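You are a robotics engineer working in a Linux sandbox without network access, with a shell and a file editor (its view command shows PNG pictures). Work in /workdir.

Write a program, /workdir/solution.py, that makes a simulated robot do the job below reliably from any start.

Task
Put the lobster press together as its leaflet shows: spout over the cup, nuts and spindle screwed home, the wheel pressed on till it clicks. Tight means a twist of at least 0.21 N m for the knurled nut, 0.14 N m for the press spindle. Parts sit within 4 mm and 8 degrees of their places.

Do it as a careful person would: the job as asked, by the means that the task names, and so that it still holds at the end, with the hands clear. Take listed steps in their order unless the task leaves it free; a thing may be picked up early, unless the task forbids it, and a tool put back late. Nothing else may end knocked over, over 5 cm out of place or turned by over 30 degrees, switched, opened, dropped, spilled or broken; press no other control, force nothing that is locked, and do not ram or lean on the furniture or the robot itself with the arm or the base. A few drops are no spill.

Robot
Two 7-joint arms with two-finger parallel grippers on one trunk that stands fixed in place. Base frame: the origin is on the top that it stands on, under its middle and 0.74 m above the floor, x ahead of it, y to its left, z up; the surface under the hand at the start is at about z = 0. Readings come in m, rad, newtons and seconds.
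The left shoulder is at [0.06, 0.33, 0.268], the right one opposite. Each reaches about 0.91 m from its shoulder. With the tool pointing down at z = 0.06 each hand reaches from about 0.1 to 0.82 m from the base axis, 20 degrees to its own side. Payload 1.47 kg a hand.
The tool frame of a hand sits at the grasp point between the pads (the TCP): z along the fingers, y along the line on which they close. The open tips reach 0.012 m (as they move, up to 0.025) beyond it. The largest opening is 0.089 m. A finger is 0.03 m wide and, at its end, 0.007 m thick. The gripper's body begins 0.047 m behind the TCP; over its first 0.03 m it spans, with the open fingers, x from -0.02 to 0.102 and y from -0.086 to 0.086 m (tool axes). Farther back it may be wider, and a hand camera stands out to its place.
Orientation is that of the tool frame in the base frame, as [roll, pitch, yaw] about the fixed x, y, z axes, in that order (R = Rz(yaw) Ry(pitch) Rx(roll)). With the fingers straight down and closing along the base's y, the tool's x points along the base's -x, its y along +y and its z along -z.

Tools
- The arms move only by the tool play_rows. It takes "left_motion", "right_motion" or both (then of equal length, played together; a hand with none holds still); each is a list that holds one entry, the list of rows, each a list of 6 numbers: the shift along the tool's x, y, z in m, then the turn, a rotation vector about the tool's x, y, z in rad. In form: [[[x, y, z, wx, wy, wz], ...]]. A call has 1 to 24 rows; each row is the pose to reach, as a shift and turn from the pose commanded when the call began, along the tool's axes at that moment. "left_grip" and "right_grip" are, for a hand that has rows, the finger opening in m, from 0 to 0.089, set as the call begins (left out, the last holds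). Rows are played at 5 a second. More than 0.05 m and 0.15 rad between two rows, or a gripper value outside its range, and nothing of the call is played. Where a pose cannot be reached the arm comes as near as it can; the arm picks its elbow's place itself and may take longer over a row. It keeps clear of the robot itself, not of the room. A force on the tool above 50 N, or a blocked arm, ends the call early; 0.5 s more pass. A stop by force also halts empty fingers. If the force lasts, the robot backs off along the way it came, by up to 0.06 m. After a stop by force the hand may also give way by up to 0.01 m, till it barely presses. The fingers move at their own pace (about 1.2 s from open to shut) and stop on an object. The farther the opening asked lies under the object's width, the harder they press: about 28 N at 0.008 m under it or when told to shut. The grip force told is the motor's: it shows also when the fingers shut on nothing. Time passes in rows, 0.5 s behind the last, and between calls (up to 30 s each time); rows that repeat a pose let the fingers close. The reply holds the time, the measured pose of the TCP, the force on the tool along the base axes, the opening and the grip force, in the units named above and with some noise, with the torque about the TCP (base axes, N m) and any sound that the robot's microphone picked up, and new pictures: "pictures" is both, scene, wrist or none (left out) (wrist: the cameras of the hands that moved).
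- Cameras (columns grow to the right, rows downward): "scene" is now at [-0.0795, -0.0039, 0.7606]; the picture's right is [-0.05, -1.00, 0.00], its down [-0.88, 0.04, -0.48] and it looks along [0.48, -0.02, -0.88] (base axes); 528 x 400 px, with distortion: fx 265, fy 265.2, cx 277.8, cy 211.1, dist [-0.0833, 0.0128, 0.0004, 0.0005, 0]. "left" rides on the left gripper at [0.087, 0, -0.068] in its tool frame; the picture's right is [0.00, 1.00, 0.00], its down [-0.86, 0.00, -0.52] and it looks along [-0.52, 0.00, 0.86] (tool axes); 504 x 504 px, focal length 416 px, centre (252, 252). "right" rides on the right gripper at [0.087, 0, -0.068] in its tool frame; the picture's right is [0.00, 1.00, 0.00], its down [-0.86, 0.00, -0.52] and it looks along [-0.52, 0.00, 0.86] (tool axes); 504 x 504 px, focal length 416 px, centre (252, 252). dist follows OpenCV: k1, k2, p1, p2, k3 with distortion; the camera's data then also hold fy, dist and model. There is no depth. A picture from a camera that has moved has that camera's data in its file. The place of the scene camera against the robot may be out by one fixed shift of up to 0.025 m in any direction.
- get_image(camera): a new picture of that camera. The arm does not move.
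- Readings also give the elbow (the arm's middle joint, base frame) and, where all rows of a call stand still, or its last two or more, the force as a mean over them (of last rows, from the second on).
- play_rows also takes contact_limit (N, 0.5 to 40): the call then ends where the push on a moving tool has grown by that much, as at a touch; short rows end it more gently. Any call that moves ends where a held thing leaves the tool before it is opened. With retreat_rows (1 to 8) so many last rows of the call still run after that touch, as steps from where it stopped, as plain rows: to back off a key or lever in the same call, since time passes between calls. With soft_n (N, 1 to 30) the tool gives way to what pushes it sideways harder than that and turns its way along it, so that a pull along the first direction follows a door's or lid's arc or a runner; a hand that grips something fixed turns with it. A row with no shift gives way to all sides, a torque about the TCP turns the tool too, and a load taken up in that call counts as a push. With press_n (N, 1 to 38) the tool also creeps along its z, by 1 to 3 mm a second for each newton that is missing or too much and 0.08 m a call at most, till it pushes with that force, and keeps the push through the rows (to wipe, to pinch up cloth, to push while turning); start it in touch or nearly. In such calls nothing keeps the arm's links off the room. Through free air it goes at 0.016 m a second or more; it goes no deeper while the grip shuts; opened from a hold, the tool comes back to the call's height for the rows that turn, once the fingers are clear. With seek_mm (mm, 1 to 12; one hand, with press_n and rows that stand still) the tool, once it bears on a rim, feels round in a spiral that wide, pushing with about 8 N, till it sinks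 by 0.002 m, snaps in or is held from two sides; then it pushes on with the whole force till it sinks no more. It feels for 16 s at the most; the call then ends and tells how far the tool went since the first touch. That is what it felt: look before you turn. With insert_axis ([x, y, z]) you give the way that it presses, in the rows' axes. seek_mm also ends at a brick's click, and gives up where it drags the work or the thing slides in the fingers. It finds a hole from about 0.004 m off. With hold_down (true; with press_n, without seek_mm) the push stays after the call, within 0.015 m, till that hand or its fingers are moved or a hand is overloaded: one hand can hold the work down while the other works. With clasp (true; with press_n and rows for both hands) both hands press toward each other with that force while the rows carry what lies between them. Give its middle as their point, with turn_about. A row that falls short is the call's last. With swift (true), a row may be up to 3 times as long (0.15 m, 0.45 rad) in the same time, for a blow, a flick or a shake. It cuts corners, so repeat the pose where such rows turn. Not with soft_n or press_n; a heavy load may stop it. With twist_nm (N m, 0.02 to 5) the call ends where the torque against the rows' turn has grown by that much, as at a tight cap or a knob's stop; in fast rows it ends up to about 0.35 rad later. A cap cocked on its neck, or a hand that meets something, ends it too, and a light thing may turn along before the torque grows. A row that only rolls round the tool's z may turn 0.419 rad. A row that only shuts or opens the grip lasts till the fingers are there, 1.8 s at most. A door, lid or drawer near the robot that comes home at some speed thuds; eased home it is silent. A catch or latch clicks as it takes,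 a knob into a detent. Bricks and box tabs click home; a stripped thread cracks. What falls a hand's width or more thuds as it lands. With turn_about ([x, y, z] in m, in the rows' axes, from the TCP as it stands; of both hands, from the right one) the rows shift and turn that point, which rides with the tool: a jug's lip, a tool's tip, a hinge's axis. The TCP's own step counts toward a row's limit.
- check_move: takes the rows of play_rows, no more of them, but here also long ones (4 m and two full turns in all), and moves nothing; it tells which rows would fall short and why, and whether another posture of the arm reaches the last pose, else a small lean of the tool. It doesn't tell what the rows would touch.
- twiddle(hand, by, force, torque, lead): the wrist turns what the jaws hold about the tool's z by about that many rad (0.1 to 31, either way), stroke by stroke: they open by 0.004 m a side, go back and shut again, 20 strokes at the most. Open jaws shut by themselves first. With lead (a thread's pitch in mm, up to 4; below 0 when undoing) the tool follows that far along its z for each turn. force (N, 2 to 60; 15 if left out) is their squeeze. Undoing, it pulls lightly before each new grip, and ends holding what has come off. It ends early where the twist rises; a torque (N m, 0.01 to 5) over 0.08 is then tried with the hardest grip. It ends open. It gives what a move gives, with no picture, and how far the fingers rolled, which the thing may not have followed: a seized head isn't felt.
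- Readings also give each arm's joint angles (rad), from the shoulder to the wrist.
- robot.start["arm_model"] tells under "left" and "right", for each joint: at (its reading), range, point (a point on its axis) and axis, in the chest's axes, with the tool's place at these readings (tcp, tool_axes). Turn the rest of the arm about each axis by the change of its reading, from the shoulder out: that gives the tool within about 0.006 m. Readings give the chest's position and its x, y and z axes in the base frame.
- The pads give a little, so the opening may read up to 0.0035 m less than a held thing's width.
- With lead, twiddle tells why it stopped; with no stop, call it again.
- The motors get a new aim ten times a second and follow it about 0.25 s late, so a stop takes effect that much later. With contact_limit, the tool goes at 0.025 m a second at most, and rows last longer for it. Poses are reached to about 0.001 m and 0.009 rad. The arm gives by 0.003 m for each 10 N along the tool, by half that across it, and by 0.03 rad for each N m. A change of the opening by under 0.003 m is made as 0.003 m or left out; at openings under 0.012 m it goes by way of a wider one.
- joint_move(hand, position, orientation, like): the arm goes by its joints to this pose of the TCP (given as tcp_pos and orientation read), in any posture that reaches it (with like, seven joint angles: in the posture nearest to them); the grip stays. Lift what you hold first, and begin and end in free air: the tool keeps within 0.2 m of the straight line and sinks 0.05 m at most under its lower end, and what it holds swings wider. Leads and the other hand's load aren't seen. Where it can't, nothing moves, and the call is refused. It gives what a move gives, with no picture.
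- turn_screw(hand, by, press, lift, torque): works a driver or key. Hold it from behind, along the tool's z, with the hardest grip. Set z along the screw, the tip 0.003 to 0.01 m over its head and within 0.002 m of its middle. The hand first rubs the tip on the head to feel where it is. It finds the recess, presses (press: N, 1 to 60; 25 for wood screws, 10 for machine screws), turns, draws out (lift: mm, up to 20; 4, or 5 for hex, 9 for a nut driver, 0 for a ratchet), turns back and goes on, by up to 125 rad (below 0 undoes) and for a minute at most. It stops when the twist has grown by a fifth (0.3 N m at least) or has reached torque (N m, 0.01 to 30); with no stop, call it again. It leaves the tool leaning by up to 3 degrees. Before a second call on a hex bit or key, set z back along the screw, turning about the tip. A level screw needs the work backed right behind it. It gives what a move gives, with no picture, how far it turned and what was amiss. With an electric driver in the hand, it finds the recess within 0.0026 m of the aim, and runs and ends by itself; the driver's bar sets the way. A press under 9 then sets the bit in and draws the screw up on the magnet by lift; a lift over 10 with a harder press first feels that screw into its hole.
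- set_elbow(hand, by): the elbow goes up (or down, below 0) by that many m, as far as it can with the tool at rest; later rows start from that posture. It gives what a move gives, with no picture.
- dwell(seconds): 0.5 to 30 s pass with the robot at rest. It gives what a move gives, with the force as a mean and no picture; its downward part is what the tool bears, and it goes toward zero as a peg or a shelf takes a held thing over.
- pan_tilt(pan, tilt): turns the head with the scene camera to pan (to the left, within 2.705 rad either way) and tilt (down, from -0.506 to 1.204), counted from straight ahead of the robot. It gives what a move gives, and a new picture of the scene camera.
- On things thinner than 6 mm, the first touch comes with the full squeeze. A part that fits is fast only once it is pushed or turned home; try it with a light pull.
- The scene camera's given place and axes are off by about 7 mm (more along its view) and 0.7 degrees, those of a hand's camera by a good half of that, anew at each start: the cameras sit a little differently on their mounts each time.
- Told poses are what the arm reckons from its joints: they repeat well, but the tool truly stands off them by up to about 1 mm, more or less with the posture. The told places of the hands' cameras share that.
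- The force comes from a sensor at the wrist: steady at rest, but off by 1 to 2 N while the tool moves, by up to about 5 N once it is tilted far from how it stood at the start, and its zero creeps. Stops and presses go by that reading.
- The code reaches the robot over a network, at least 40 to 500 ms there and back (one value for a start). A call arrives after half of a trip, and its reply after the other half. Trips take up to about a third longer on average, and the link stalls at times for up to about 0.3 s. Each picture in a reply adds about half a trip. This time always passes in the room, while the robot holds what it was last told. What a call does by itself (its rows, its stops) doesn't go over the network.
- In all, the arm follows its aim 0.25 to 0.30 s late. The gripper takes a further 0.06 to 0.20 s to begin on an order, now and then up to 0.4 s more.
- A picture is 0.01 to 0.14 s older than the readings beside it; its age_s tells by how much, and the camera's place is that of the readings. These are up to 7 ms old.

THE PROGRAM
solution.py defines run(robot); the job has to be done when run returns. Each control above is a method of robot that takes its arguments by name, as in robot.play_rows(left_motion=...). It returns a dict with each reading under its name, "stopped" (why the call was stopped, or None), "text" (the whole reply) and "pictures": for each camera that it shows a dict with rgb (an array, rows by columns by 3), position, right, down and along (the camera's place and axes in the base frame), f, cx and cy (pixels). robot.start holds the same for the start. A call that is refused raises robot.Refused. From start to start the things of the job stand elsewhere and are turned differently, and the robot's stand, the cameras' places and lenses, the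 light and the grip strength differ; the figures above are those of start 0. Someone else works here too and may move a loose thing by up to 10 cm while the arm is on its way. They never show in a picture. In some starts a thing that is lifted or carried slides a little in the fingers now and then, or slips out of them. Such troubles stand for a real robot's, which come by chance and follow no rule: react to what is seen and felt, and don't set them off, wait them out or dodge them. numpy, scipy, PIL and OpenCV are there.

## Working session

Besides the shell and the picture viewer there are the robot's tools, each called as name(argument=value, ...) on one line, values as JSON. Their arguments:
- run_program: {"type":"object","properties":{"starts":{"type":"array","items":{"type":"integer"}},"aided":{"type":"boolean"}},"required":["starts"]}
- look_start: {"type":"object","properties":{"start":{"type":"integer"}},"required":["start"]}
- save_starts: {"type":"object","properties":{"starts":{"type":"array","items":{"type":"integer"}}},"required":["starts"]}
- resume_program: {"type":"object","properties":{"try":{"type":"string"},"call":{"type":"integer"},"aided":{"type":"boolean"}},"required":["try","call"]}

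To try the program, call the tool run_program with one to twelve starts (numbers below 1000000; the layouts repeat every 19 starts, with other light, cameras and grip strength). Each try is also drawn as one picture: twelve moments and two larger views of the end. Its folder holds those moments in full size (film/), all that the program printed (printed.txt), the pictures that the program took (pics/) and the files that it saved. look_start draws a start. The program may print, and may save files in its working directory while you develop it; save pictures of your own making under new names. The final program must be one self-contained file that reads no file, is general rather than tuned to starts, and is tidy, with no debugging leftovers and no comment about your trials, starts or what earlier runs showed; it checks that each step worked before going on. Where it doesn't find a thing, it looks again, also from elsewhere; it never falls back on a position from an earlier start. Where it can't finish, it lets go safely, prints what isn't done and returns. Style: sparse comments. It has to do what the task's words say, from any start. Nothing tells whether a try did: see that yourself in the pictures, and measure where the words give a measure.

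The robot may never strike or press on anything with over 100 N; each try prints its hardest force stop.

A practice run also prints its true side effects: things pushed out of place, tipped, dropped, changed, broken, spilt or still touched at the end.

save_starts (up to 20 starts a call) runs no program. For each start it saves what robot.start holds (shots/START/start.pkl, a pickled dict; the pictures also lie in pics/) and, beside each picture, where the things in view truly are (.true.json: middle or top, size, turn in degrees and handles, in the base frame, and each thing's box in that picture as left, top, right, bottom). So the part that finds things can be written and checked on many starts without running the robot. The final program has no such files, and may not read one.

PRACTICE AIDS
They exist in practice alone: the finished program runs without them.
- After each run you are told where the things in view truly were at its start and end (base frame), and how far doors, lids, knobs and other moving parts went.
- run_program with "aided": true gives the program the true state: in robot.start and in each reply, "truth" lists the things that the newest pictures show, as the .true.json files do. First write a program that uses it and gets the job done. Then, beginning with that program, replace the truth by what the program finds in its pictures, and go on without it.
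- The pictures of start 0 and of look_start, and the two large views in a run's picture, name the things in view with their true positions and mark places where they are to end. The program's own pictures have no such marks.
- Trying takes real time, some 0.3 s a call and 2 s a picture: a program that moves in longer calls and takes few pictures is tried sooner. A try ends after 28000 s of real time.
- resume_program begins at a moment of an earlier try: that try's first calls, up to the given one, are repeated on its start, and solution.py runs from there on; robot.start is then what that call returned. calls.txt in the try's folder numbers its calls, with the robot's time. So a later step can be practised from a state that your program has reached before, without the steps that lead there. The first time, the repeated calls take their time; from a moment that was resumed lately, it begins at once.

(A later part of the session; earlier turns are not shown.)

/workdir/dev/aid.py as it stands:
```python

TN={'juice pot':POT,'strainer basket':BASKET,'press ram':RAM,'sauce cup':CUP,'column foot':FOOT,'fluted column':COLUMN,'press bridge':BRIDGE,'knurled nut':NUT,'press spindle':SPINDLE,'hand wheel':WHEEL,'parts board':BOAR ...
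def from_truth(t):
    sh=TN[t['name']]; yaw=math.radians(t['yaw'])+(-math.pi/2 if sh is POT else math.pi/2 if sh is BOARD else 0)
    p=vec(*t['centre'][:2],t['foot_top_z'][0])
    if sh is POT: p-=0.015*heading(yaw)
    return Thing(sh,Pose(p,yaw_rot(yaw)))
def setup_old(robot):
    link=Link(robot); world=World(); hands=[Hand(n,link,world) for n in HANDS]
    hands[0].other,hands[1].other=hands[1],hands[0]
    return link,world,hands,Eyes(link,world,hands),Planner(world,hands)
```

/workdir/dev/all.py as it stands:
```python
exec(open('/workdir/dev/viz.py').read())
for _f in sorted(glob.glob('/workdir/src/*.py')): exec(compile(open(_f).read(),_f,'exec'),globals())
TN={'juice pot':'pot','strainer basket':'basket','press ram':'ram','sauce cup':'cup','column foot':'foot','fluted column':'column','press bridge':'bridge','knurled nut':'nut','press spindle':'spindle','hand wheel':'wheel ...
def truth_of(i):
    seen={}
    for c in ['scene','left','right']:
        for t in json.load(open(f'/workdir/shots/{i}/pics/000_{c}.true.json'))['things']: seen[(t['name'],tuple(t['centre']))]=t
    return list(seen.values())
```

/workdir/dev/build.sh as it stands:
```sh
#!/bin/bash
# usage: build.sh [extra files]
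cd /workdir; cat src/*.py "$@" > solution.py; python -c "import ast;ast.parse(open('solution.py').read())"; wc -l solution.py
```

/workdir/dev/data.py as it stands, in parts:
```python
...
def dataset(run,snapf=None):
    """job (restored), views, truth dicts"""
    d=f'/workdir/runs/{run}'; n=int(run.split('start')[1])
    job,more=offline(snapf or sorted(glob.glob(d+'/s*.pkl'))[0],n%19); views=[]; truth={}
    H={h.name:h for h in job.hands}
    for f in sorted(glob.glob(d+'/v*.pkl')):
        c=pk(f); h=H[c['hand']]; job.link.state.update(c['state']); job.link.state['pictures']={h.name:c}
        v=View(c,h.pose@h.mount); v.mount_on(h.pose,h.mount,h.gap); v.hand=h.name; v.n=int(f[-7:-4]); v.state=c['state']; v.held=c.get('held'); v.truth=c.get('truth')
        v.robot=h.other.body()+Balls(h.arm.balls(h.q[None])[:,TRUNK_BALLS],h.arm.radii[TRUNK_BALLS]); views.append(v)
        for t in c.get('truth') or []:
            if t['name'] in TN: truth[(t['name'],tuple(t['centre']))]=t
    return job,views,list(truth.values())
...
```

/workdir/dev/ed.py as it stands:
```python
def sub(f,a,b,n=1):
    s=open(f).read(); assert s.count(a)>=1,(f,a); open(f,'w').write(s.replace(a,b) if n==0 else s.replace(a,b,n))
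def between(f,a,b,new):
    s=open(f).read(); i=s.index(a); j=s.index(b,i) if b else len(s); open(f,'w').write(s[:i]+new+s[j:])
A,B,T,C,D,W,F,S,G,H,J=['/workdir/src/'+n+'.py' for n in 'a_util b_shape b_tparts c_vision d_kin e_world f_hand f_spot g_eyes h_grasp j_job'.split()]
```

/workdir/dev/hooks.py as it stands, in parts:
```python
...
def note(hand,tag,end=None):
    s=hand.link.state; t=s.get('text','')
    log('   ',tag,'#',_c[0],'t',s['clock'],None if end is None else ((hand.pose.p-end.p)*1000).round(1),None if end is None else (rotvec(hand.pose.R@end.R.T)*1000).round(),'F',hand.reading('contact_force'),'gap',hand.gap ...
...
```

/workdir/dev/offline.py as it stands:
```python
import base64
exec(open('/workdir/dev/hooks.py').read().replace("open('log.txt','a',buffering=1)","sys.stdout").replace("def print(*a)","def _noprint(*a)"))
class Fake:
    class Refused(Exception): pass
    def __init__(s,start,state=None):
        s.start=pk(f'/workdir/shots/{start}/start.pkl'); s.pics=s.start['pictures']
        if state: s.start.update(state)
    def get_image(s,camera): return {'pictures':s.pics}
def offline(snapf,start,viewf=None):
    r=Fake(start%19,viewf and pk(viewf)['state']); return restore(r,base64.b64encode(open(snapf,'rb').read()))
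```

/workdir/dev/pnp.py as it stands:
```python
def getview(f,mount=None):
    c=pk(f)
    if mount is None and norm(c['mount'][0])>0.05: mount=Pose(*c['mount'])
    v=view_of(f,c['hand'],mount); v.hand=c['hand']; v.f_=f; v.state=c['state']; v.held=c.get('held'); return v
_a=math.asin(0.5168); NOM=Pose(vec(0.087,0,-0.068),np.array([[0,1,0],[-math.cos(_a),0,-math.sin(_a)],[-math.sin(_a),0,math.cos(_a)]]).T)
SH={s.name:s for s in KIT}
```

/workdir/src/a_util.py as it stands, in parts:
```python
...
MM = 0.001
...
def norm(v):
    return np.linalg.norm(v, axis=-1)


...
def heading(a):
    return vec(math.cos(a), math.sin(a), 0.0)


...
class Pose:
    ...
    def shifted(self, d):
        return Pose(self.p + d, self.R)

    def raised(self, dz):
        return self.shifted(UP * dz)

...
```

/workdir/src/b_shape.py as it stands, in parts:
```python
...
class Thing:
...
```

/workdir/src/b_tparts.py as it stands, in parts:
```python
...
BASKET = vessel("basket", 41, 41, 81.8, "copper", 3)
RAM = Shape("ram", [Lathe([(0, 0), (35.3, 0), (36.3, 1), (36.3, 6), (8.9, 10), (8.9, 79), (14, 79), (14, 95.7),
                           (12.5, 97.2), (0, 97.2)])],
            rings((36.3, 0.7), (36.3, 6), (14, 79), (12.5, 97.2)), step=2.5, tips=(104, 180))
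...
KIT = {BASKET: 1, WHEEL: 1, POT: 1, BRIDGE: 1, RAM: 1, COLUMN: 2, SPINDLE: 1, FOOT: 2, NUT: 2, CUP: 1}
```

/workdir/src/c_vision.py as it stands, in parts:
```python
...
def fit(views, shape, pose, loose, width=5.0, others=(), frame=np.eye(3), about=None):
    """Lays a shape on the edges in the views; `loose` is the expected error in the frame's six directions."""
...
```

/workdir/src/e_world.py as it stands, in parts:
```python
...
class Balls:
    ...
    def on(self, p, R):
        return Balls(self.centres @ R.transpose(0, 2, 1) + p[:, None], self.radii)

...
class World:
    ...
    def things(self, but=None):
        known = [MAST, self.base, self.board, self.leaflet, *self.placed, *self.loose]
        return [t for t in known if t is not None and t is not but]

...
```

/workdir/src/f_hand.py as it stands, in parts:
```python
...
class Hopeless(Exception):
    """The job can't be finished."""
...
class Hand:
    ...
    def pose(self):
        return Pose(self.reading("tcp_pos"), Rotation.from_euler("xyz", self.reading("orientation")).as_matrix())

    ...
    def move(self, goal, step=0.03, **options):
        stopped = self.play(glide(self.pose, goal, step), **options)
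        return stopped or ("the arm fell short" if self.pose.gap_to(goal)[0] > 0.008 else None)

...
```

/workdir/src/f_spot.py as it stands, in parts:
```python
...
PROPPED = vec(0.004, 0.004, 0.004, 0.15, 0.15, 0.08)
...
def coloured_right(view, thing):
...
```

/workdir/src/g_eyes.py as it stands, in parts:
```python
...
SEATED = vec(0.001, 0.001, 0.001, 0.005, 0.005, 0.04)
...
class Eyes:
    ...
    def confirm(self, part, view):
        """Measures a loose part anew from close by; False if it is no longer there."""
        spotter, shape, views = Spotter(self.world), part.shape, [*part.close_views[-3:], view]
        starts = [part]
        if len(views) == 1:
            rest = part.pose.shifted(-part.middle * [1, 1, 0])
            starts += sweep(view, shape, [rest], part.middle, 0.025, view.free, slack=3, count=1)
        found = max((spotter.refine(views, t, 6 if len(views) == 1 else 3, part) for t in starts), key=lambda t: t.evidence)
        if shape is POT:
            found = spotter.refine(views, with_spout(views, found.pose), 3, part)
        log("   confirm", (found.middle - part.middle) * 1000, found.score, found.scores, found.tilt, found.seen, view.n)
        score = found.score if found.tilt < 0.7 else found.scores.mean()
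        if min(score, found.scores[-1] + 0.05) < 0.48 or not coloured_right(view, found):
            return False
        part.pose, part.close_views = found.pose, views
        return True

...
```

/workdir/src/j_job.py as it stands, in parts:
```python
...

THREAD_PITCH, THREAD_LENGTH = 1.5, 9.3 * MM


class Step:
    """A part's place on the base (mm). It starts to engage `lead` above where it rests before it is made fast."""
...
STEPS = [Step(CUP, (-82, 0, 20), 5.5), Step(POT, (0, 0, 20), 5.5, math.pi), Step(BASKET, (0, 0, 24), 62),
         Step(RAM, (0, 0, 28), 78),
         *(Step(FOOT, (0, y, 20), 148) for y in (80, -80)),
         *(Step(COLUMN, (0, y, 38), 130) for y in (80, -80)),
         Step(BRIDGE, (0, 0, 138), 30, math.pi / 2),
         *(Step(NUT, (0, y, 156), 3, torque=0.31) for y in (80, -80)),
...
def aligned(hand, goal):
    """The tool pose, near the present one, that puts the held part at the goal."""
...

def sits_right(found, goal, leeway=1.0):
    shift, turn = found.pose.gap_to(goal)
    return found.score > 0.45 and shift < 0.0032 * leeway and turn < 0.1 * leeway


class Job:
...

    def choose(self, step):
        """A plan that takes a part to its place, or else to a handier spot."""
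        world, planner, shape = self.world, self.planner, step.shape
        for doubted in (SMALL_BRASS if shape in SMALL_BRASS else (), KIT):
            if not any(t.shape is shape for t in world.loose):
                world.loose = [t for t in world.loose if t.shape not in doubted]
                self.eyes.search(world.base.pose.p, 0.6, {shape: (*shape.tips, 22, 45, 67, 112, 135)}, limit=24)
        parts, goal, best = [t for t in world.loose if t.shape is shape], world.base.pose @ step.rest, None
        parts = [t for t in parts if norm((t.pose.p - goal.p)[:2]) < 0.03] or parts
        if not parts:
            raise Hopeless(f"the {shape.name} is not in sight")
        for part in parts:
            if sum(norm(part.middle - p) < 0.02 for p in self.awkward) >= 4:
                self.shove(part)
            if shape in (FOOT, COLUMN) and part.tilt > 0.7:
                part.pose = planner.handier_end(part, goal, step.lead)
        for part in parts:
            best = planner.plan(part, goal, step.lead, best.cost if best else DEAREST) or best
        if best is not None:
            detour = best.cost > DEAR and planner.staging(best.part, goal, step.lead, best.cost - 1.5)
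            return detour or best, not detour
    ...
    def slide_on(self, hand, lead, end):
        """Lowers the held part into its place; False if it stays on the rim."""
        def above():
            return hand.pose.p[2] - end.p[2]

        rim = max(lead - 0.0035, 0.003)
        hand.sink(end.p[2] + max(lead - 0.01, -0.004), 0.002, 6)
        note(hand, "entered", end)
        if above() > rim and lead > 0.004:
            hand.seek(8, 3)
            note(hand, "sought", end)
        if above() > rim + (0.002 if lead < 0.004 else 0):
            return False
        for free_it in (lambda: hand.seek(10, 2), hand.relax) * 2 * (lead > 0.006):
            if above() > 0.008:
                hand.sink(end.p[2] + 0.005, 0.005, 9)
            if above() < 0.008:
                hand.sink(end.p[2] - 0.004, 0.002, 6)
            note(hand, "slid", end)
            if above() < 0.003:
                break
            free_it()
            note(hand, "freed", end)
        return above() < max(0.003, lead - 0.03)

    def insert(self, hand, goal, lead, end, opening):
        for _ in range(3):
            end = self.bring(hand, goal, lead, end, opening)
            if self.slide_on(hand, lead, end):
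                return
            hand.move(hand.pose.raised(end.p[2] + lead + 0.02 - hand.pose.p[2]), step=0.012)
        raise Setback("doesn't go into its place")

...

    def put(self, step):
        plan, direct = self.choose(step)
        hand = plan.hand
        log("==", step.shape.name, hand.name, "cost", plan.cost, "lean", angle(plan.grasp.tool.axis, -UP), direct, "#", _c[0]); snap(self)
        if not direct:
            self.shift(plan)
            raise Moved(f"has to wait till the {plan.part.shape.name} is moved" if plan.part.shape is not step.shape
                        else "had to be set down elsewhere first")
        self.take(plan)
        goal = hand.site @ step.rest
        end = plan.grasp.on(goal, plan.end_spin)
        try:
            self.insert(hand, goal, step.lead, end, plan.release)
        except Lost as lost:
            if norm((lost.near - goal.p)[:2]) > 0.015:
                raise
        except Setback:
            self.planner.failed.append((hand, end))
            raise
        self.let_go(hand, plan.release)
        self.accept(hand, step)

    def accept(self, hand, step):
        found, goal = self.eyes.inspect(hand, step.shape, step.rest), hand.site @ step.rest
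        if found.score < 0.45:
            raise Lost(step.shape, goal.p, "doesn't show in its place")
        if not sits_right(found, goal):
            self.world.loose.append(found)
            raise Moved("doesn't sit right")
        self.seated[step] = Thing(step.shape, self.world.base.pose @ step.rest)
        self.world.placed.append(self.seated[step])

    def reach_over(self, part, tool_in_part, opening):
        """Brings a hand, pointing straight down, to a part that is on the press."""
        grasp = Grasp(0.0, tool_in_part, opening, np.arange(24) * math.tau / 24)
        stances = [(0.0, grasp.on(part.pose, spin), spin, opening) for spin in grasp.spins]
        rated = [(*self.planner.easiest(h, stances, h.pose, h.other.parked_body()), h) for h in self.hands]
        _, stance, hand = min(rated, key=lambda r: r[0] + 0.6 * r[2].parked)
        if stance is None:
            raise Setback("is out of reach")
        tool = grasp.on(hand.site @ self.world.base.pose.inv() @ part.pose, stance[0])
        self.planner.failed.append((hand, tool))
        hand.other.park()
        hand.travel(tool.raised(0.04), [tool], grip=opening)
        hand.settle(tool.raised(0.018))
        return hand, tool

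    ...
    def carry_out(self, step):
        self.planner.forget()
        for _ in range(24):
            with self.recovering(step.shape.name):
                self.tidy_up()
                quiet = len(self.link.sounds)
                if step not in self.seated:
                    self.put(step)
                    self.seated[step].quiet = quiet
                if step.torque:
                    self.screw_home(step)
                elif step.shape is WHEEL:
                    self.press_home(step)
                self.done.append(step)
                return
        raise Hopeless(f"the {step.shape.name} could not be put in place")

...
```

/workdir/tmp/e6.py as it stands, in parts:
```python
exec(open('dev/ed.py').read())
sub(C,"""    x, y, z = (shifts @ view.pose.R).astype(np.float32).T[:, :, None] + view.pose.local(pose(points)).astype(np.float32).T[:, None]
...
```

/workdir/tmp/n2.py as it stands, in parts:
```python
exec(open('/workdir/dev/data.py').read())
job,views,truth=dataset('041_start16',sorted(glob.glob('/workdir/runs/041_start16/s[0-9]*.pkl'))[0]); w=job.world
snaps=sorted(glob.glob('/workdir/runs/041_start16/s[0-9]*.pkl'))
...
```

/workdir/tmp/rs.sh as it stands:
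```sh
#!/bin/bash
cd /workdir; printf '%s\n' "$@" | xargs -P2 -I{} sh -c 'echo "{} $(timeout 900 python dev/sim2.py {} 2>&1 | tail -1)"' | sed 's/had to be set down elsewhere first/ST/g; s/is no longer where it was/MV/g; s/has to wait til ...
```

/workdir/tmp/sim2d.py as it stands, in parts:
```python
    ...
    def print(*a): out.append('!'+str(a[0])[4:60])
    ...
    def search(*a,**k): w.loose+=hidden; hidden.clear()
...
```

```bash
cd /workdir && python - <<'EOF'
exec(open('dev/ed.py').read())
sub(J,'''THREAD_PITCH, THREAD_LENGTH = 1.5, 9.3 * MM
''','''THREAD_PITCH, THREAD_LENGTH = 1.5, 9.3 * MM
# These have too much play to jam, but may end up off centre.
ROOMY = (BASKET, RAM)
''')
between(J,'''    def choose(self, step):''','''        for part in parts:
            if sum(norm''','''    def in_sight(self, shape):
        """Searches the bench if no such part is known, at last doubting all the other parts."""
        world = self.world
        for doubted in (SMALL_BRASS if shape in SMALL_BRASS else (), KIT):
            if not any(t.shape is shape for t in world.loose):
                world.loose = [t for t in world.loose if t.shape not in doubted]
                self.eyes.search(world.base.pose.p, 0.6, {shape: (*shape.tips, 22, 45, 67, 112, 135)}, limit=24)
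        return any(t.shape is shape for t in world.loose)

    def choose(self, step):
        """A plan that takes a part to its place, or else to a handier spot."""
        world, planner, shape = self.world, self.planner, step.shape
        parts, goal, best = [t for t in world.loose if t.shape is shape], world.base.pose @ step.rest, None
        parts = [t for t in parts if aside(t.pose, goal) < 0.03] or parts
''')
sub(J,'''def sits_right(found, goal''','''def aside(pose, goal):
    return norm((pose.p - goal.p)[:2])


def sits_right(found, goal''')
sub(J,'''            if above() < 0.003:
                break
''','''            if above() < (0.02 if hand.held.shape in ROOMY else 0.003):
                break
''')
sub(J,'''    def put(self, step):
        plan, direct = self.choose(step)
''','''    def put(self, step):
        if not self.in_sight(step.shape):
            with suppress(Lost):
                return self.accept(min(self.hands, key=lambda h: h.parked), step)
            raise Hopeless(f"the {step.shape.name} is not in sight")
        plan, direct = self.choose(step)
''')
sub(J,'''        end = plan.grasp.on(goal, plan.end_spin)
        try:
            self.insert(hand, goal, step.lead, end, plan.release)
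''','''        end, again = plan.grasp.on(goal, plan.end_spin), aside(plan.part.pose, goal) < 0.01
        try:
            self.insert(hand, goal, step.lead, end, plan.release)
            if again and step.shape in ROOMY:
                hand.move(hand.pose.shifted((aligned(hand, goal).p - hand.pose.p) * [1, 1, 0]), step=0.001, contact_limit=8)
                note(hand, "centred", end)
''')
sub(J,'''        self.accept(hand, step)

    def accept(self, hand, step):
''','''        return self.accept(hand, step, 0.0023 if step.shape in ROOMY and not again else math.inf)

    def accept(self, hand, step, play=math.inf):
''')
sub(J,'''        if not sits_right(found, goal):
            self.world.loose.append(found)''','''        if not sits_right(found, goal) or aside(found.pose, goal) > play:
            self.world.loose.append(found)''')
sub(G,'''        if min(score, found.scores[-1] + 0.05) < 0.48 or not coloured_right(view, found):
''','''        mirrors_copper = any(t.shape is BASKET and norm(t.middle - found.middle) < 0.03 for t in self.world.things(part))
        if min(score, found.scores[-1] + 0.05) < 0.48 or not (mirrors_copper or coloured_right(view, found)):
''')
EOF
grep -n "aside" src/*.py | cut -c1-140
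cat > dev/off.py <<'EOF'


# forced off-centre placings, first four steps only
del STEPS[4:]
_ins=Job.insert; _left={}
def _ins2(self,hand,goal,lead,end,opening):
    _ins(self,hand,goal,lead,end,opening); shape=hand.held.shape
    if not _left:
        rng=np.random.default_rng(int(abs(self.world.base.pose.p[1])*1e7)); _left.update(rng=rng,n=int(rng.integers(3)),a=rng.uniform(0,6.28)); log('MODE',_left['n'])
    if shape in ROOMY and shape not in _left and (shape is RAM or _left['n']==0):
        _left[shape]=1; hand.move(hand.pose.shifted((0.0065 if shape is RAM else 0.004)*heading(_left['a'])),step=0.001,contact_limit=8); note(hand,'FORCED OFF',end)
_conf=Eyes.confirm
def _conf2(self,part,view):
    if part.shape is RAM and RAM in _left and _left['n']==2 and 'lost' not in _left: _left['lost']=1; log('FORCED LOSS'); return False
    return _conf(self,part,view)
Job.insert=_ins2; Eyes.confirm=_conf2
_s3=Eyes.search
def _s4(self,near,spread,upset,views=(),limit=16): return _s3(self,near,spread,upset,views,limit if RAM not in _left else 2)
Eyes.search=_s4
EOF
```

```text
src/b_shape.py:90:        aside = unit(np.cross(along, eye - middle)) * self.radius
src/b_shape.py:91:        return (middle + aside, along), (middle - aside, along)
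src/b_shape.py:95:        aside = unit(np.cross(along, UP + 0.01))
src/b_shape.py:96:        return [middle + self.radius * d for d in (aside, -aside, np.cross(aside, along), np.cross(along, aside))]
src/f_hand.py:74:        aside = norm((p - self.world.base.pose.p)[:, :2]) - (0.07 if self.hand.held and self.world.placed else 0.0)
src/f_hand.py:76:                     balls.lowest() - CRUISE - 5 * self.spare, aside, -self.poise * (R[:, 2, 2] + 0.65)]
src/f_hand.py:343:            aside = max(y + SIDE_WALL + 0.19, side * max(side * y + out, out))
src/f_hand.py:344:            ahead = math.sqrt(max(reach ** 2 - (aside - foot[1]) ** 2, 0.2 ** 2))
src/f_hand.py:345:            pose = Pose((foot[0] + ahead, aside, 0.41), tool_down(side * yaw))
src/f_spot.py:117:        aside = unit(pose.axis * [1, 1, 0] + 1e-9)
src/f_spot.py:118:        R = swing(pose.axis, math.cos(math.radians(tip)) * UP + math.sin(math.radians(tip)) * aside) @ pose.R
src/h_grasp.py:51:        for aside, price in ((9, 0.8), (0, 1.3), (-9, 2.2)) if lean else upright:
src/h_grasp.py:52:            spot = vec(aside * MM * np.sign(lean or 1), 0, tip_depth(width * MM) - past * MM)
src/h_grasp.py:68:            for lean, aside in itertools.product(LEANS[:7], (0, 0.007)):
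src/h_grasp.py:70:                tool = Pose(centre - R @ vec(aside * np.sign(lean), 0, tip_depth(width) - past), R)
src/h_grasp.py:71:                found.append(Grasp(3 * skew + 1.2 * abs(lean) + 50 * aside, part.pose.inv() @ tool, width, [0.0], 0.006))
src/j_job.py:38:def aside(pose, goal):
src/j_job.py:76:        parts = [t for t in parts if aside(t.pose, goal) < 0.03] or parts
src/j_job.py:239:    def put_aside(self, hand):
src/j_job.py:305:        end, again = plan.grasp.on(goal, plan.end_spin), aside(plan.part.pose, goal) < 0.01
src/j_job.py:324:        if not sits_right(found, goal) or aside(found.pose, goal) > play:
src/j_job.py:385:                self.put_aside(hand)
src/j_job.py:429:                    self.put_aside(hand)
```

```bash
cd /workdir && python - <<'EOF'
exec(open('dev/ed.py').read())
s=open(J).read()
import re
s=re.sub(r'(?<![_\w])aside\(','off_centre(',s); open(J,'w').write(s)
sub(J,'''        if not self.in_sight(step.shape):
            with suppress(Lost):
                return self.accept(min(self.hands, key=lambda h: h.parked), step)
            raise Hopeless(f"the {step.shape.name} is not in sight")
''','')
sub(J,'        return self.accept(hand, step, 0.0023','        self.accept(hand, step, 0.0023')
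sub(J,'''    def reach_over(self''','''    def find_in_place(self, step):
        """The last resort for a part that is nowhere on the bench."""
        try:
            self.accept(min(self.hands, key=lambda h: h.parked), step)
        except Lost as lost:
            raise Hopeless(f"the {step.shape.name} is not in sight") from lost

    def reach_over(self''')
sub(J,'''                    self.put(step)
''','''                    if self.in_sight(step.shape):
                        self.put(step)
                    else:
                        self.find_in_place(step)
''')
EOF
sed -n '/def put(self/,/def reach_over/p' src/j_job.py; tmp/rs.sh 0 12 && dev/build.sh dev/hooks.py dev/off.py
```

```text
    def put(self, step):
        plan, direct = self.choose(step)
        hand = plan.hand
        log("==", step.shape.name, hand.name, "cost", plan.cost, "lean", angle(plan.grasp.tool.axis, -UP), direct, "#", _c[0]); snap(self)
        if not direct:
            self.shift(plan)
            raise Moved(f"has to wait till the {plan.part.shape.name} is moved" if plan.part.shape is not step.shape
                        else "had to be set down elsewhere first")
        self.take(plan)
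        goal = hand.site @ step.rest
        end, again = plan.grasp.on(goal, plan.end_spin), off_centre(plan.part.pose, goal) < 0.01
        try:
            self.insert(hand, goal, step.lead, end, plan.release)
            if again and step.shape in ROOMY:
                hand.move(hand.pose.shifted((aligned(hand, goal).p - hand.pose.p) * [1, 1, 0]), step=0.001, contact_limit=8)
                note(hand, "centred", end)
        except Lost as lost:
            if norm((lost.near - goal.p)[:2]) > 0.015:
                raise
        except Setback:
            self.planner.failed.append((hand, end))
            raise
        self.let_go(hand, plan.release)
        self.accept(hand, step, 0.0023 if step.shape in ROOMY and not again else math.inf)

    def accept(self, hand, step, play=math.inf):
        found, goal = self.eyes.inspect(hand, step.shape, step.rest), hand.site @ step.rest
        if found.score < 0.45:
            raise Lost(step.shape, goal.p, "doesn't show in its place")
        if not sits_right(found, goal) or off_centre(found.pose, goal) > play:
            self.world.loose.append(found)
            raise Moved("doesn't sit right")
        self.seated[step] = Thing(step.shape, self.world.base.pose @ step.rest)
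        self.world.placed.append(self.seated[step])

    def find_in_place(self, step):
        """The last resort for a part that is nowhere on the bench."""
        try:
            self.accept(min(self.hands, key=lambda h: h.parked), step)
        except Lost as lost:
            raise Hopeless(f"the {step.shape.name} is not in sight") from lost

    def reach_over(self, part, tool_in_part, opening):
0 0 0 ok | whee r0.0 l0.3 !wheel: ST. whee l0.1 1s; | cpu 19
12 12 0 ok | colu r0.1 !foot: WAIT column is moved. foot r3.3 l0.6 37s; | cpu 67
2650 solution.py
```

run_program(starts=[0,3,6,14,17,9], aided=true)

```text
start 0: the program ran to its end; ended at 435 s after 190 calls; force stops 0; side effects: none; picture: runs/043_start0/film.png
truly, at the start (base frame, m): juice pot middle [0.39, 0.245, 0.033], turned -28.0 degrees; strainer basket middle [0.463, 0.413, 0.041], turned -158.0 degrees; press ram middle [0.278, 0.39, 0.049], turned -132.0 degrees; sauce cup middle [0.149, 0.093, 0.016], turned 6.0 degrees; column foot middle [0.392, -0.283, 0.017], turned -138.0 degrees; fluted column middle [0.415, -0.142, 0.058], turned -91.0 degrees; column foot middle [0.219, 0.099, 0.009], turned 83.0 degrees; fluted column middle [0.413, -0.202, 0.058], turned -91.0 degrees; press bridge middle [0.173, -0.17, 0.009], turned -85.0 degrees; knurled nut middle [0.253, -0.055, 0.013], turned 127.0 degrees; knurled nut middle [0.55, -0.223, 0.013], turned 85.0 degrees; press spindle middle [0.468, -0.053, 0.029], turned -169.0 degrees; hand wheel middle [0.268, -0.368, 0.015], turned -25.0 degrees; lobster press leaflet middle [0.619, 0.095, 0.133], turned -87.0 degrees; parts board middle [0.333, -0.22, 0.019], turned -91.0 degrees
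truly, at the end (base frame, m): juice pot middle [0.37, 0.054, 0.053], turned -89.0 degrees; strainer basket middle [0.384, 0.054, 0.065], turned -175.0 degrees; press ram middle [0.384, 0.054, 0.077], turned -132.0 degrees; sauce cup middle [0.303, 0.054, 0.036], turned 47.0 degrees; column foot middle [0.392, -0.283, 0.017], turned -138.0 degrees; fluted column middle [0.415, -0.142, 0.058], turned -91.0 degrees; column foot middle [0.219, 0.099, 0.009], turned 83.0 degrees; fluted column middle [0.413, -0.202, 0.058], turned -91.0 degrees; press bridge middle [0.173, -0.17, 0.009], turned -85.0 degrees; knurled nut middle [0.253, -0.055, 0.013], turned 127.0 degrees; knurled nut middle [0.55, -0.223, 0.013], turned 85.0 degrees; press spindle middle [0.468, -0.053, 0.029], turned -169.0 degrees; hand wheel middle [0.268, -0.368, 0.015], turned -25.0 degrees
The ram: doesn't sit right. # 129
The ram: is no longer where it was. # 133
The ram: doesn't sit right. # 156
The press is put together. # 190

start 3: the program ran to its end; ended at 337 s after 179 calls; force stops 0; side effects: none; picture: runs/043_start3/film.png
truly, at the start (base frame, m): juice pot middle [0.191, 0.04, 0.033], turned 84.0 degrees; strainer basket middle [0.564, 0.328, 0.041], turned -130.0 degrees; press ram middle [0.294, 0.277, 0.049], turned -8.0 degrees; sauce cup middle [0.278, 0.19, 0.016], turned 154.0 degrees; column foot middle [0.412, 0.194, 0.009], turned 35.0 degrees; fluted column middle [0.446, -0.128, 0.058], turned -90.0 degrees; column foot middle [0.219, -0.076, 0.009], turned 97.0 degrees; fluted column middle [0.446, -0.188, 0.058], turned -90.0 degrees; press bridge middle [0.28, -0.208, 0.017], turned -90.0 degrees; knurled nut middle [0.404, -0.373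, 0.013], turned -22.0 degrees; knurled nut middle [0.352, -0.25, 0.021], turned 90.0 degrees; press spindle middle [0.182, -0.207, 0.029], turned -60.0 degrees; hand wheel middle [0.485, -0.279, 0.02], turned 83.0 degrees; parts board middle [0.366, -0.208, 0.019], turned -90.0 degrees; lobster press leaflet middle [0.615, 0.027, 0.133], turned -86.0 degrees
truly, at the end (base frame, m): juice pot middle [0.371, 0.053, 0.053], turned -91.0 degrees; strainer basket middle [0.386, 0.053, 0.065], turned -131.0 degrees; press ram middle [0.386, 0.053, 0.077], turned -12.0 degrees; sauce cup middle [0.304, 0.055, 0.036], turned -146.0 degrees; column foot middle [0.412, 0.194, 0.009], turned 35.0 degrees; fluted column middle [0.446, -0.128, 0.058], turned -90.0 degrees; column foot middle [0.219, -0.076, 0.009], turned 97.0 degrees; fluted column middle [0.446, -0.188, 0.058], turned -90.0 degrees; press bridge middle [0.28, -0.208, 0.017], turned -90.0 degrees; knurled nut middle [0.404, -0.373, 0.013], turned -22.0 degrees; knurled nut middle [0.352, -0.25, 0.021], turned 90.0 degrees; press spindle middle [0.182, -0.207, 0.029], turned -60.0 degrees; hand wheel middle [0.485, -0.279, 0.02], turned 83.0 degrees; parts board middle [0.366, -0.208, 0.019], turned -90.0 degrees
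The ram: is no longer where it was. # 114
The ram: doesn't sit right. # 147
The press is put together. # 179

start 6: the program ran to its end; ended at 395 s after 168 calls; force stops 0; side effects: none; picture: runs/043_start6/film.png
truly, at the start (base frame, m): juice pot middle [0.428, 0.181, 0.033], turned 95.0 degrees; strainer basket middle [0.503, 0.389, 0.041], turned -150.0 degrees; press ram middle [0.246, 0.208, 0.049], turned -46.0 degrees; sauce cup middle [0.157, -0.034, 0.016], turned 68.0 degrees; column foot middle [0.148, 0.08, 0.009], turned -90.0 degrees; fluted column middle [0.446, -0.178, 0.058], turned -90.0 degrees; column foot middle [0.45, -0.125, 0.009], turned 167.0 degrees; fluted column middle [0.446, -0.238, 0.058], turned -90.0 degrees; press bridge middle [0.218, -0.305, 0.014], turned 64.0 degrees; knurled nut middle [0.172, -0.153, 0.013], turned 13.0 degrees; press spindle middle [0.224, 0.107, 0.029], turned -147.0 degrees; hand wheel middle [0.418, -0.313, 0.022], turned -90.0 degrees; lobster press leaflet middle [0.616, -0.002, 0.133], turned -92.0 degrees; parts board middle [0.366, -0.258, 0.019], turned -90.0 degrees
truly, at the end (base frame, m): juice pot middle [0.37, 0.003, 0.053], turned -89.0 degrees; strainer basket middle [0.383, 0.003, 0.065], turned 149.0 degrees; press ram middle [0.382, 0.003, 0.077], turned -46.0 degrees; sauce cup middle [0.303, 0.004, 0.036], turned 47.0 degrees; column foot middle [0.148, 0.08, 0.009], turned -90.0 degrees; fluted column middle [0.446, -0.178, 0.058], turned -90.0 degrees; column foot middle [0.45, -0.125, 0.009], turned 167.0 degrees; fluted column middle [0.446, -0.238, 0.058], turned -90.0 degrees; press bridge middle [0.218, -0.305, 0.014], turned 64.0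 degrees; knurled nut middle [0.297, -0.443, 0.013], turned -123.0 degrees; knurled nut middle [0.172, -0.153, 0.013], turned 13.0 degrees; press spindle middle [0.224, 0.107, 0.029], turned -147.0 degrees; hand wheel middle [0.418, -0.313, 0.022], turned -90.0 degrees; parts board middle [0.366, -0.258, 0.019], turned -90.0 degrees
The ram: doesn't sit right. # 130
The ram: is no longer where it was. # 135
The press is put together. # 168

start 14: the program ran to its end; ended at 360 s after 199 calls; force stops 0; side effects: none; picture: runs/043_start14/film.png
truly, at the start (base frame, m): juice pot middle [0.343, 0.31, 0.033], turned -104.0 degrees; strainer basket middle [0.397, 0.493, 0.041], turned 89.0 degrees; press ram middle [0.276, 0.444, 0.049], turned -118.0 degrees; sauce cup middle [0.185, 0.244, 0.016], turned 94.0 degrees; column foot middle [0.155, 0.008, 0.009], turned 130.0 degrees; fluted column middle [0.396, -0.078, 0.058], turned -90.0 degrees; column foot middle [0.191, 0.083, 0.009], turned -40.0 degrees; fluted column middle [0.396, -0.138, 0.058], turned -90.0 degrees; press bridge middle [0.23, -0.158, 0.017], turned -90.0 degrees; knurled nut middle [0.442, -0.031, 0.013], turned -54.0 degrees; knurled nut middle [0.206, -0.294, 0.013], turned 13.0 degrees; press spindle middle [0.275, -0.201, 0.037], turned 12.0 degrees; hand wheel middle [0.395, -0.231, 0.022], turned -70.0 degrees; lobster press leaflet middle [0.566, 0.221, 0.133], turned -92.0 degrees; parts board middle [0.316, -0.158, 0.019], turned -90.0 degrees
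truly, at the end (base frame, m): juice pot middle [0.323, 0.104, 0.053], turned -90.0 degrees; strainer basket middle [0.337, 0.104, 0.065], turned 70.0 degrees; press ram middle [0.338, 0.105, 0.077], turned -115.0 degrees; sauce cup middle [0.254, 0.104, 0.036], turned 64.0 degrees; column foot middle [0.155, 0.008, 0.009], turned 130.0 degrees; fluted column middle [0.396, -0.078, 0.058], turned -90.0 degrees; column foot middle [0.191, 0.083, 0.009], turned -40.0 degrees; fluted column middle [0.396, -0.138, 0.058], turned -90.0 degrees; press bridge middle [0.23, -0.158, 0.017], turned -90.0 degrees; knurled nut middle [0.442, -0.031, 0.013], turned -54.0 degrees; knurled nut middle [0.206, -0.294, 0.013], turned 13.0 degrees; press spindle middle [0.275, -0.201, 0.037], turned 12.0 degrees; hand wheel middle [0.395, -0.231, 0.022], turned -70.0 degrees
The basket: doesn't sit right. # 116
The ram: doesn't sit right. # 166
The press is put together. # 199

start 17: the program ran to its end; ended at 369 s after 189 calls; force stops 0; side effects: none; picture: runs/043_start17/film.png
truly, at the start (base frame, m): juice pot middle [0.348, 0.151, 0.033], turned -58.0 degrees; strainer basket middle [0.452, 0.335, 0.041], turned 34.0 degrees; press ram middle [0.271, 0.336, 0.049], turned 132.0 degrees; sauce cup middle [0.144, 0.002, 0.016], turned 7.0 degrees; column foot middle [0.116, 0.066, 0.009], turned -160.0 degrees; fluted column middle [0.407, -0.144, 0.058], turned -87.0 degrees; column foot middle [0.292, -0.302, 0.017], turned -135.0 degrees; fluted column middle [0.41, -0.204, 0.058], turned -87.0 degrees; press bridge middle [0.239, -0.132, 0.017], turned 170.0 degrees; knurled nut middle [0.095, -0.176, 0.013], turned -168.0 degrees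; knurled nut middle [0.248, -0.438, 0.013], turned 107.0 degrees; press spindle middle [0.414, -0.03, 0.029], turned -3.0 degrees; hand wheel middle [0.431, -0.296, 0.022], turned 75.0 degrees; lobster press leaflet middle [0.578, 0.031, 0.133], turned -89.0 degrees; parts board middle [0.331, -0.228, 0.019], turned -87.0 degrees
truly, at the end (base frame, m): juice pot middle [0.32, 0.003, 0.053], turned -89.0 degrees; strainer basket middle [0.335, 0.003, 0.065], turned 64.0 degrees; press ram middle [0.337, 0.003, 0.077], turned 113.0 degrees; sauce cup middle [0.254, 0.004, 0.036], turned -3.0 degrees; column foot middle [0.116, 0.066, 0.009], turned -160.0 degrees; fluted column middle [0.407, -0.144, 0.058], turned -87.0 degrees; column foot middle [0.292, -0.302, 0.017], turned -135.0 degrees; fluted column middle [0.41, -0.204, 0.058], turned -87.0 degrees; press bridge middle [0.239, -0.132, 0.017], turned 170.0 degrees; knurled nut middle [0.095, -0.176, 0.013], turned -168.0 degrees; knurled nut middle [0.248, -0.438, 0.013], turned 107.0 degrees; press spindle middle [0.414, -0.03, 0.029], turned -3.0 degrees; hand wheel middle [0.431, -0.296, 0.022], turned 75.0 degrees
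The ram: doesn't sit right. # 126
The ram: is no longer where it was. # 129
The ram: doesn't sit right. # 155
The press is put together. # 189

start 9: the program ran to its end; ended at 388 s after 217 calls; force stops 0; side effects: none; picture: runs/043_start9/film.png
truly, at the start (base frame, m): juice pot middle [0.372, 0.355, 0.033], turned -131.0 degrees; strainer basket middle [0.233, 0.303, 0.041], turned 0.0 degrees; press ram middle [0.062, 0.111, 0.049], turned 147.0 degrees; sauce cup middle [0.225, 0.215, 0.016], turned -134.0 degrees; fluted column middle [0.346, -0.128, 0.058], turned -90.0 degrees; column foot middle [0.364, -0.021, 0.009], turned -105.0 degrees; fluted column middle [0.346, -0.188, 0.058], turned -90.0 degrees; press bridge middle [0.186, -0.185, 0.017], turned -69.0 degrees; knurled nut middle [0.152, 0.07, 0.013], turned 91.0 degrees; knurled nut middle [0.102, -0.112, 0.013], turned 58.0 degrees; press spindle middle [0.047, -0.22, 0.029], turned 160.0 degrees; hand wheel middle [0.495, -0.302, 0.014], turned 106.0 degrees; lobster press leaflet middle [0.521, 0.013, 0.133], turned -92.0 degrees; parts board middle [0.266, -0.208, 0.019], turned -90.0 degrees
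truly, at the end (base frame, m): juice pot middle [0.272, 0.054, 0.053], turned -90.0 degrees; strainer basket middle [0.288, 0.055, 0.065], turned -1.0 degrees; press ram middle [0.287, 0.055, 0.077], turned 149.0 degrees; sauce cup middle [0.205, 0.054, 0.036], turned -75.0 degrees; column foot middle [0.086, -0.009, 0.009], turned -91.0 degrees; fluted column middle [0.346, -0.128, 0.058], turned -90.0 degrees; column foot middle [0.364, -0.021, 0.009], turned -105.0 degrees; fluted column middle [0.346, -0.188, 0.058], turned -90.0 degrees; press bridge middle [0.186, -0.185, 0.017], turned -69.0 degrees; knurled nut middle [0.152, 0.07, 0.013], turned 91.0 degrees; knurled nut middle [0.102, -0.112, 0.013], turned 58.0 degrees; press spindle middle [0.047, -0.22, 0.029], turned 160.0 degrees; hand wheel middle [0.495, -0.302, 0.014], turned 106.0 degrees
The basket: doesn't sit right. # 131
The ram: doesn't sit right. # 183
The press is put together. # 217
```

```bash
cd /workdir && for n in 6 17 0; do echo "--- $n"; awk '/MODE/{print} /FORCED OFF/{f=1} f' runs/043_start$n/log.txt | grep -v "swing\|travel\|unsteady\|inhand\|TRUE" | cut -c1-170; done
```

```text
--- 6
MODE 2
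    FORCED OFF # 127 t 277.2 [-5.1, -1.3, 1.5] [2.0, -7.0, 5.0] F [3.8, 0.8, -1.1] gap 27.6 []
   inspect [-3.2, -1.1, 1.0] 0.003 0.644 0.564 26
!! The ram: doesn't sit right. # 130
== ram left cost 0.711 lean 0.0 True # 130
FORCED LOSS
!! The ram: is no longer where it was. # 135
  search views 28 29 cpu 4.75 t 304.1 [] missing ['ram']
  search views 30 31 cpu 20.995 t 324.8 [] missing ['ram']
  search views 32 33 cpu 25.756 t 365.0 [('wheel', [418.2, -312.8, 20.8], 0.0, 0.605), ('bridge', [216.7, -305.0, 8.7], 0.001, 0.602), ('nut', [297.2, -442.7, 11.9], 0.0,
   inspect [0.0, 0.0, 0.0] 0.0 0.0 0.0 34
   inspect [-2.7, -0.4, -0.8] 0.003 0.651 0.29 35
   inspect [-1.9, -0.2, -1.5] 0.022 0.668 0.552 37
   inspect [-1.4, 0.5, 0.2] 0.003 0.759 0.91 38
!! The press is put together. # 168
--- 17
MODE 2
    FORCED OFF # 123 t 237.5 [-4.4, -2.1, 1.0] [4.0, -14.0, 3.0] F [4.9, 2.4, -0.3] gap 27.6 []
   inspect [-2.8, -1.9, 1.0] 0.002 0.621 0.661 26
!! The ram: doesn't sit right. # 126
== ram left cost 0.601 lean 0.0 True # 126
FORCED LOSS
!! The ram: is no longer where it was. # 129
  search views 28 29 cpu 4.63 t 254.1 [] missing ['ram']
  search views 30 31 cpu 17.119 t 271.8 [] missing ['ram']
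  search views 32 33 cpu 26.443 t 299.3 [('foot', [115.8, 66.3, 8.9], 0.0, 0.855)] missing ['wheel', 'bridge', 'ram', 'column', 'spindle', 'foot', 'nut']
   inspect [0.0, 0.0, 0.0] 0.0 0.0 0.0 34
   inspect [-0.8353, -0.5857, 0.443] 0.002 0.405 0.309 35
   inspect [-2.8, -1.5, 1.6] 0.003 0.621 0.419 36
!! The ram: doesn't sit right. # 155
== ram left cost 0.581 lean 0.0 True # 155
   confirm [0.2536, -0.2462, -0.8248] 0.629 [0.6288] 0.007 0.661 37
   confirm [0.1118, 0.1496, -0.3231] 0.612 [0.5872, 0.6251] 0.002 0.646 38
    gripped # 164 t 335.8 [0.2, -0.1, 0.5] [-0.0, -2.0, 0.0] F [0.9, 0.8, 0.3] gap 27.6 []
    entered # 174 t 347.6 [0.1, 0.3, 67.4] [-5.0, 1.0, 0.0] F [0.9, 0.8, -1.7] gap 27.6 []
    slid # 176 t 352.5 [0.2, 0.4, 0.3] [-6.0, -1.0, -0.0] F [0.9, 0.6, -1.7] gap 27.6 ['stopped in row 5']
    centred # 177 t 353.5 [1.0, -1.0, 1.1] [-4.0, -2.0, -1.0] F [1.0, 1.0, -0.4] gap 27.6 []
   inspect [0.741, -0.9227, 0.9034] 0.002 0.61 0.679 40
   inspect [-1.3, -1.2, -1.0] 0.026 0.655 0.572 42
   inspect [0.2991, -0.4211, 0.2045] 0.001 0.704 0.929 43
!! The press is put together. # 189
--- 0
MODE 2
    FORCED OFF # 122 t 263.3 [5.7, 1.6, 1.2] [-10.0, 16.0, -2.0] F [-2.8, -1.2, 1.0] gap 27.8 []
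   inspect [2.1, 0.2, 0.9] 0.003 0.409 0.697 25
   inspect [4.7, 1.0, 0.7] 0.003 0.657 0.622 26
!! The ram: doesn't sit right. # 129
== ram left cost 0.592 lean 0.0 True # 129
FORCED LOSS
!! The ram: is no longer where it was. # 133
  search views 28 29 cpu 5.03 t 290.3 [] missing ['ram']
  search views 30 31 cpu 19.011 t 309.9 [] missing ['ram']
  search views 32 33 cpu 35.077 t 347.6 [('bridge', [173.2, -169.3, 9.2], 0.0, 0.849), ('foot', [219.3, 99.2, 8.7], 0.0, 0.841), ('nut', [253.2, -54.7, 12.1], 0.0, 0.813)
   inspect [3.4, -0.1, 0.9] 0.001 0.462 0.407 34
   inspect [4.3, 0.7, 0.3] 0.002 0.609 0.481 35
!! The ram: doesn't sit right. # 156
== ram left cost 0.577 lean 0.0 True # 156
   confirm [0.0676, 0.6947, 0.2093] 0.699 [0.6991] 0.007 0.62 36
   confirm [-0.0023, -0.0367, 0.0697] 0.721 [0.6847, 0.7428] 0.002 0.604 37
    gripped # 165 t 383.1 [0.1, -0.1, 0.5] [-4.0, 4.0, -8.0] F [-0.3, 0.0, 0.1] gap 27.8 []
    entered # 175 t 396.9 [0.3, -0.3, 77.8] [4.0, 4.0, -1.0] F [-0.1, 0.2, -1.1] gap 27.8 ['stopped in row 6']
  call 176 play_rows t 409.9 stopped in row 4 (left hand): it sank and bears again, or is held from two sides; the commanded pose is now the measured one None
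    sought # 176 t 409.9 [1.5, 1.1, 1.9] [-4.0, -1.0, -5.0] F [-0.3, -0.7, -1.4] gap 27.8 ['the left tool went since the first touch: [0.0003, 0.0022, -0.0756]', 'stopped
    slid # 177 t 411.3 [2.5, 0.8, 1.8] [-4.0, -1.0, -5.0] F [-0.2, -0.4, -1.6] gap 27.8 ['stopped in row 3']
    centred # 178 t 413.1 [-0.7, 0.9, 2.3] [-6.0, -5.0, -8.0] F [0.8, -0.2, -0.3] gap 27.8 []
   inspect [-1.6, 0.1, 1.0] 0.002 0.707 0.643 39
   inspect [-2.0, -0.5, -1.6] 0.021 0.675 0.567 41
   inspect [-1.1, -0.3, -0.1] 0.001 0.718 0.943 42
!! The press is put together. # 190
```

```bash
cd /workdir && python - <<'EOF'
exec(open('dev/ed.py').read())
sub(J,"self.accept(hand, step, 0.0023 if step.shape in ROOMY and not again else math.inf)","self.accept(hand, step, again)")
sub(J,"def accept(self, hand, step, play=math.inf):","def accept(self, hand, step, again=False):")
sub(J,"        if not sits_right(found, goal) or off_centre(found.pose, goal) > play:\n","        if not sits_right(found, goal) or step.shape in ROOMY and not again and off_centre(found.pose, goal) > 0.0023:\n")
EOF
cat > tmp/n4.py <<'EOF'
# score of each part at its place in the views taken before it was put there
exec(open('/workdir/dev/data.py').read())
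import re,collections
R=collections.defaultdict(list)
for run in sys.argv[1:]:
    d='/workdir/runs/'+run; job,views,truth=dataset(run,sorted(glob.glob(d+'/s[0-9]*.pkl'))[0]); w=job.world; V={v.n:v for v in views}; H={h.name:h for h in job.hands}
    L=open(d+'/log.txt').read()
    if '!! The' in L.replace('!! The press is put','') and re.search('sit right|show in',L): continue
    seq=[]; cur=None
    for l in L.split('\n'):
        if re.match(r'== (\w+) (left|right) cost.*True',l): cur=True
        m=re.match(r' +inspect (\[.*?\]) (\S+) (\S+) \S+ (\d+)',l)
        if m and cur and float(m.group(3))>0.55: seq.append(int(m.group(4))); cur=None
    if len(seq)!=13: continue
    for k in range(1,13):
        st=STEPS[k]; w.loose=[]; w.placed=[Thing(s.shape,w.base.pose@s.place) for s in STEPS[:k]]
        for n in (seq[k-1],seq[max(k-2,0)]):
            v=V[n]; goal=H[v.hand].site@st.rest; f=fit([v],st.shape,goal,SEATED,4,w.things())
            g=max((fit([v],st.shape,goal.raised(dz),PROPPED,8,w.things()) for dz in (0,0.005,0.01)),key=lambda t:t.evidence)
            R[st.shape.name].append((round(f.score,2),round(g.score,2),round(f.seen,2)))
for k,v in R.items(): print(k,sorted(v)[-3:],sorted(v,key=lambda x:x[1])[-3:])
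EOF
(python tmp/n4.py 041_start1 041_start11 041_start2 & python tmp/n4.py 036_start19 036_start21 036_start22; wait) 2>&1 | sed 's/np.float64//g' | cut -c1-200
```

```text
pot [((0.28), (0.29), 0.38), ((0.31), (0.37), 0.37), ((0.31), (0.37), 0.37)] [((0.31), (0.37), 0.37), ((0.24), (0.4), 0.53), ((0.24), (0.4), 0.53)]
basket [((0.19), (0.44), 0.29), ((0.23), (0.25), 0.36), ((0.23), (0.49), 0.79)] [((0.16), (0.49), 0.78), ((0.23), (0.49), 0.79), ((0.18), (0.51), 0.8)]
ram [((0.2), (0.23), 0.57), ((0.2), (0.24), 0.63), ((0.22), (0.26), 0.65)] [((0.2), (0.23), 0.57), ((0.2), (0.24), 0.63), ((0.22), (0.26), 0.65)]
foot [((0.29), (0.31), 0.57), ((0.43), (0.48), 0.11), ((0.45), (0.57), 0.08)] [((0.43), (0.48), 0.11), ((0.45), (0.57), 0.08), ((0.0), (0.77), 0.0)]
column [((0.13), (0.2), 0.86), ((0.14), (0.25), 1.0), ((0.37), (0.55), 0.12)] [((0.08), (0.34), 1.0), ((0.05), (0.45), 0.1), ((0.37), (0.55), 0.12)]
bridge [((0.15), (0.18), 0.56), ((0.19), (0.25), 0.54), ((0.2), (0.28), 0.59)] [((0.1), (0.21), 0.78), ((0.19), (0.25), 0.54), ((0.2), (0.28), 0.59)]
nut [((0.21), (0.32), 1.0), ((0.21), (0.36), 1.0), ((0.22), (0.25), 1.0)] [((0.18), (0.26), 1.0), ((0.21), (0.32), 1.0), ((0.21), (0.36), 1.0)]
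spindle [((0.27), (0.38), 0.83), ((0.28), (0.31), 0.84), ((0.31), (0.38), 0.77)] [((0.19), (0.34), 0.63), ((0.27), (0.38), 0.83), ((0.31), (0.38), 0.77)]
wheel [((0.13), (0.17), 1.0), ((0.14), (0.17), 1.0), ((0.14), (0.19), 0.64)] [((0.12), (0.17), 0.77), ((0.13), (0.17), 1.0), ((0.14), (0.19), 0.64)]
pot [((0.27), (0.4), 0.66), ((0.29), (0.39), 0.34), ((0.29), (0.39), 0.34)] [((0.29), (0.39), 0.34), ((0.27), (0.4), 0.66), ((0.27), (0.4), 0.66)]
basket [((0.2), (0.53), 0.78), ((0.21), (0.53), 0.79), ((0.28), (0.31), 0.29)] [((0.2), (0.53), 0.78), ((0.2), (0.53), 0.78), ((0.21), (0.53), 0.79)]
ram [((0.2), (0.21), 0.57), ((0.2), (0.23), 0.57), ((0.22), (0.25), 0.57)] [((0.19), (0.24), 0.62), ((0.22), (0.25), 0.57), ((0.18), (0.26), 0.63)]
foot [((0.26), (0.39), 0.17), ((0.51), (0.58), 0.07), ((0.61), (0.59), 0.06)] [((0.51), (0.58), 0.07), ((0.61), (0.59), 0.06), ((0.0), (0.8), 0.0)]
column [((0.23), (0.27), 0.65), ((0.33), (0.37), 0.18), ((0.52), (0.65), 0.11)] [((0.06), (0.55), 0.04), ((0.06), (0.63), 0.15), ((0.52), (0.65), 0.11)]
bridge [((0.23), (0.24), 0.77), ((0.25), (0.37), 0.43), ((0.29), (0.37), 0.69)] [((0.14), (0.25), 0.58), ((0.29), (0.37), 0.69), ((0.25), (0.37), 0.43)]
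nut [((0.26), (0.47), 1.0), ((0.27), (0.42), 1.0), ((0.4), (0.46), 0.46)] [((0.24), (0.43), 0.17), ((0.4), (0.46), 0.46), ((0.26), (0.47), 1.0)]
spindle [((0.2), (0.27), 0.84), ((0.28), (0.31), 0.84), ((0.3), (0.32), 0.83)] [((0.3), (0.32), 0.83), ((0.19), (0.33), 0.97), ((0.05), (0.36), 0.23)]
wheel [((0.16), (0.22), 0.76), ((0.16), (0.28), 1.0), ((0.21), (0.28), 1.0)] [((0.16), (0.22), 0.76), ((0.21), (0.28), 1.0), ((0.16), (0.28), 1.0)]
```

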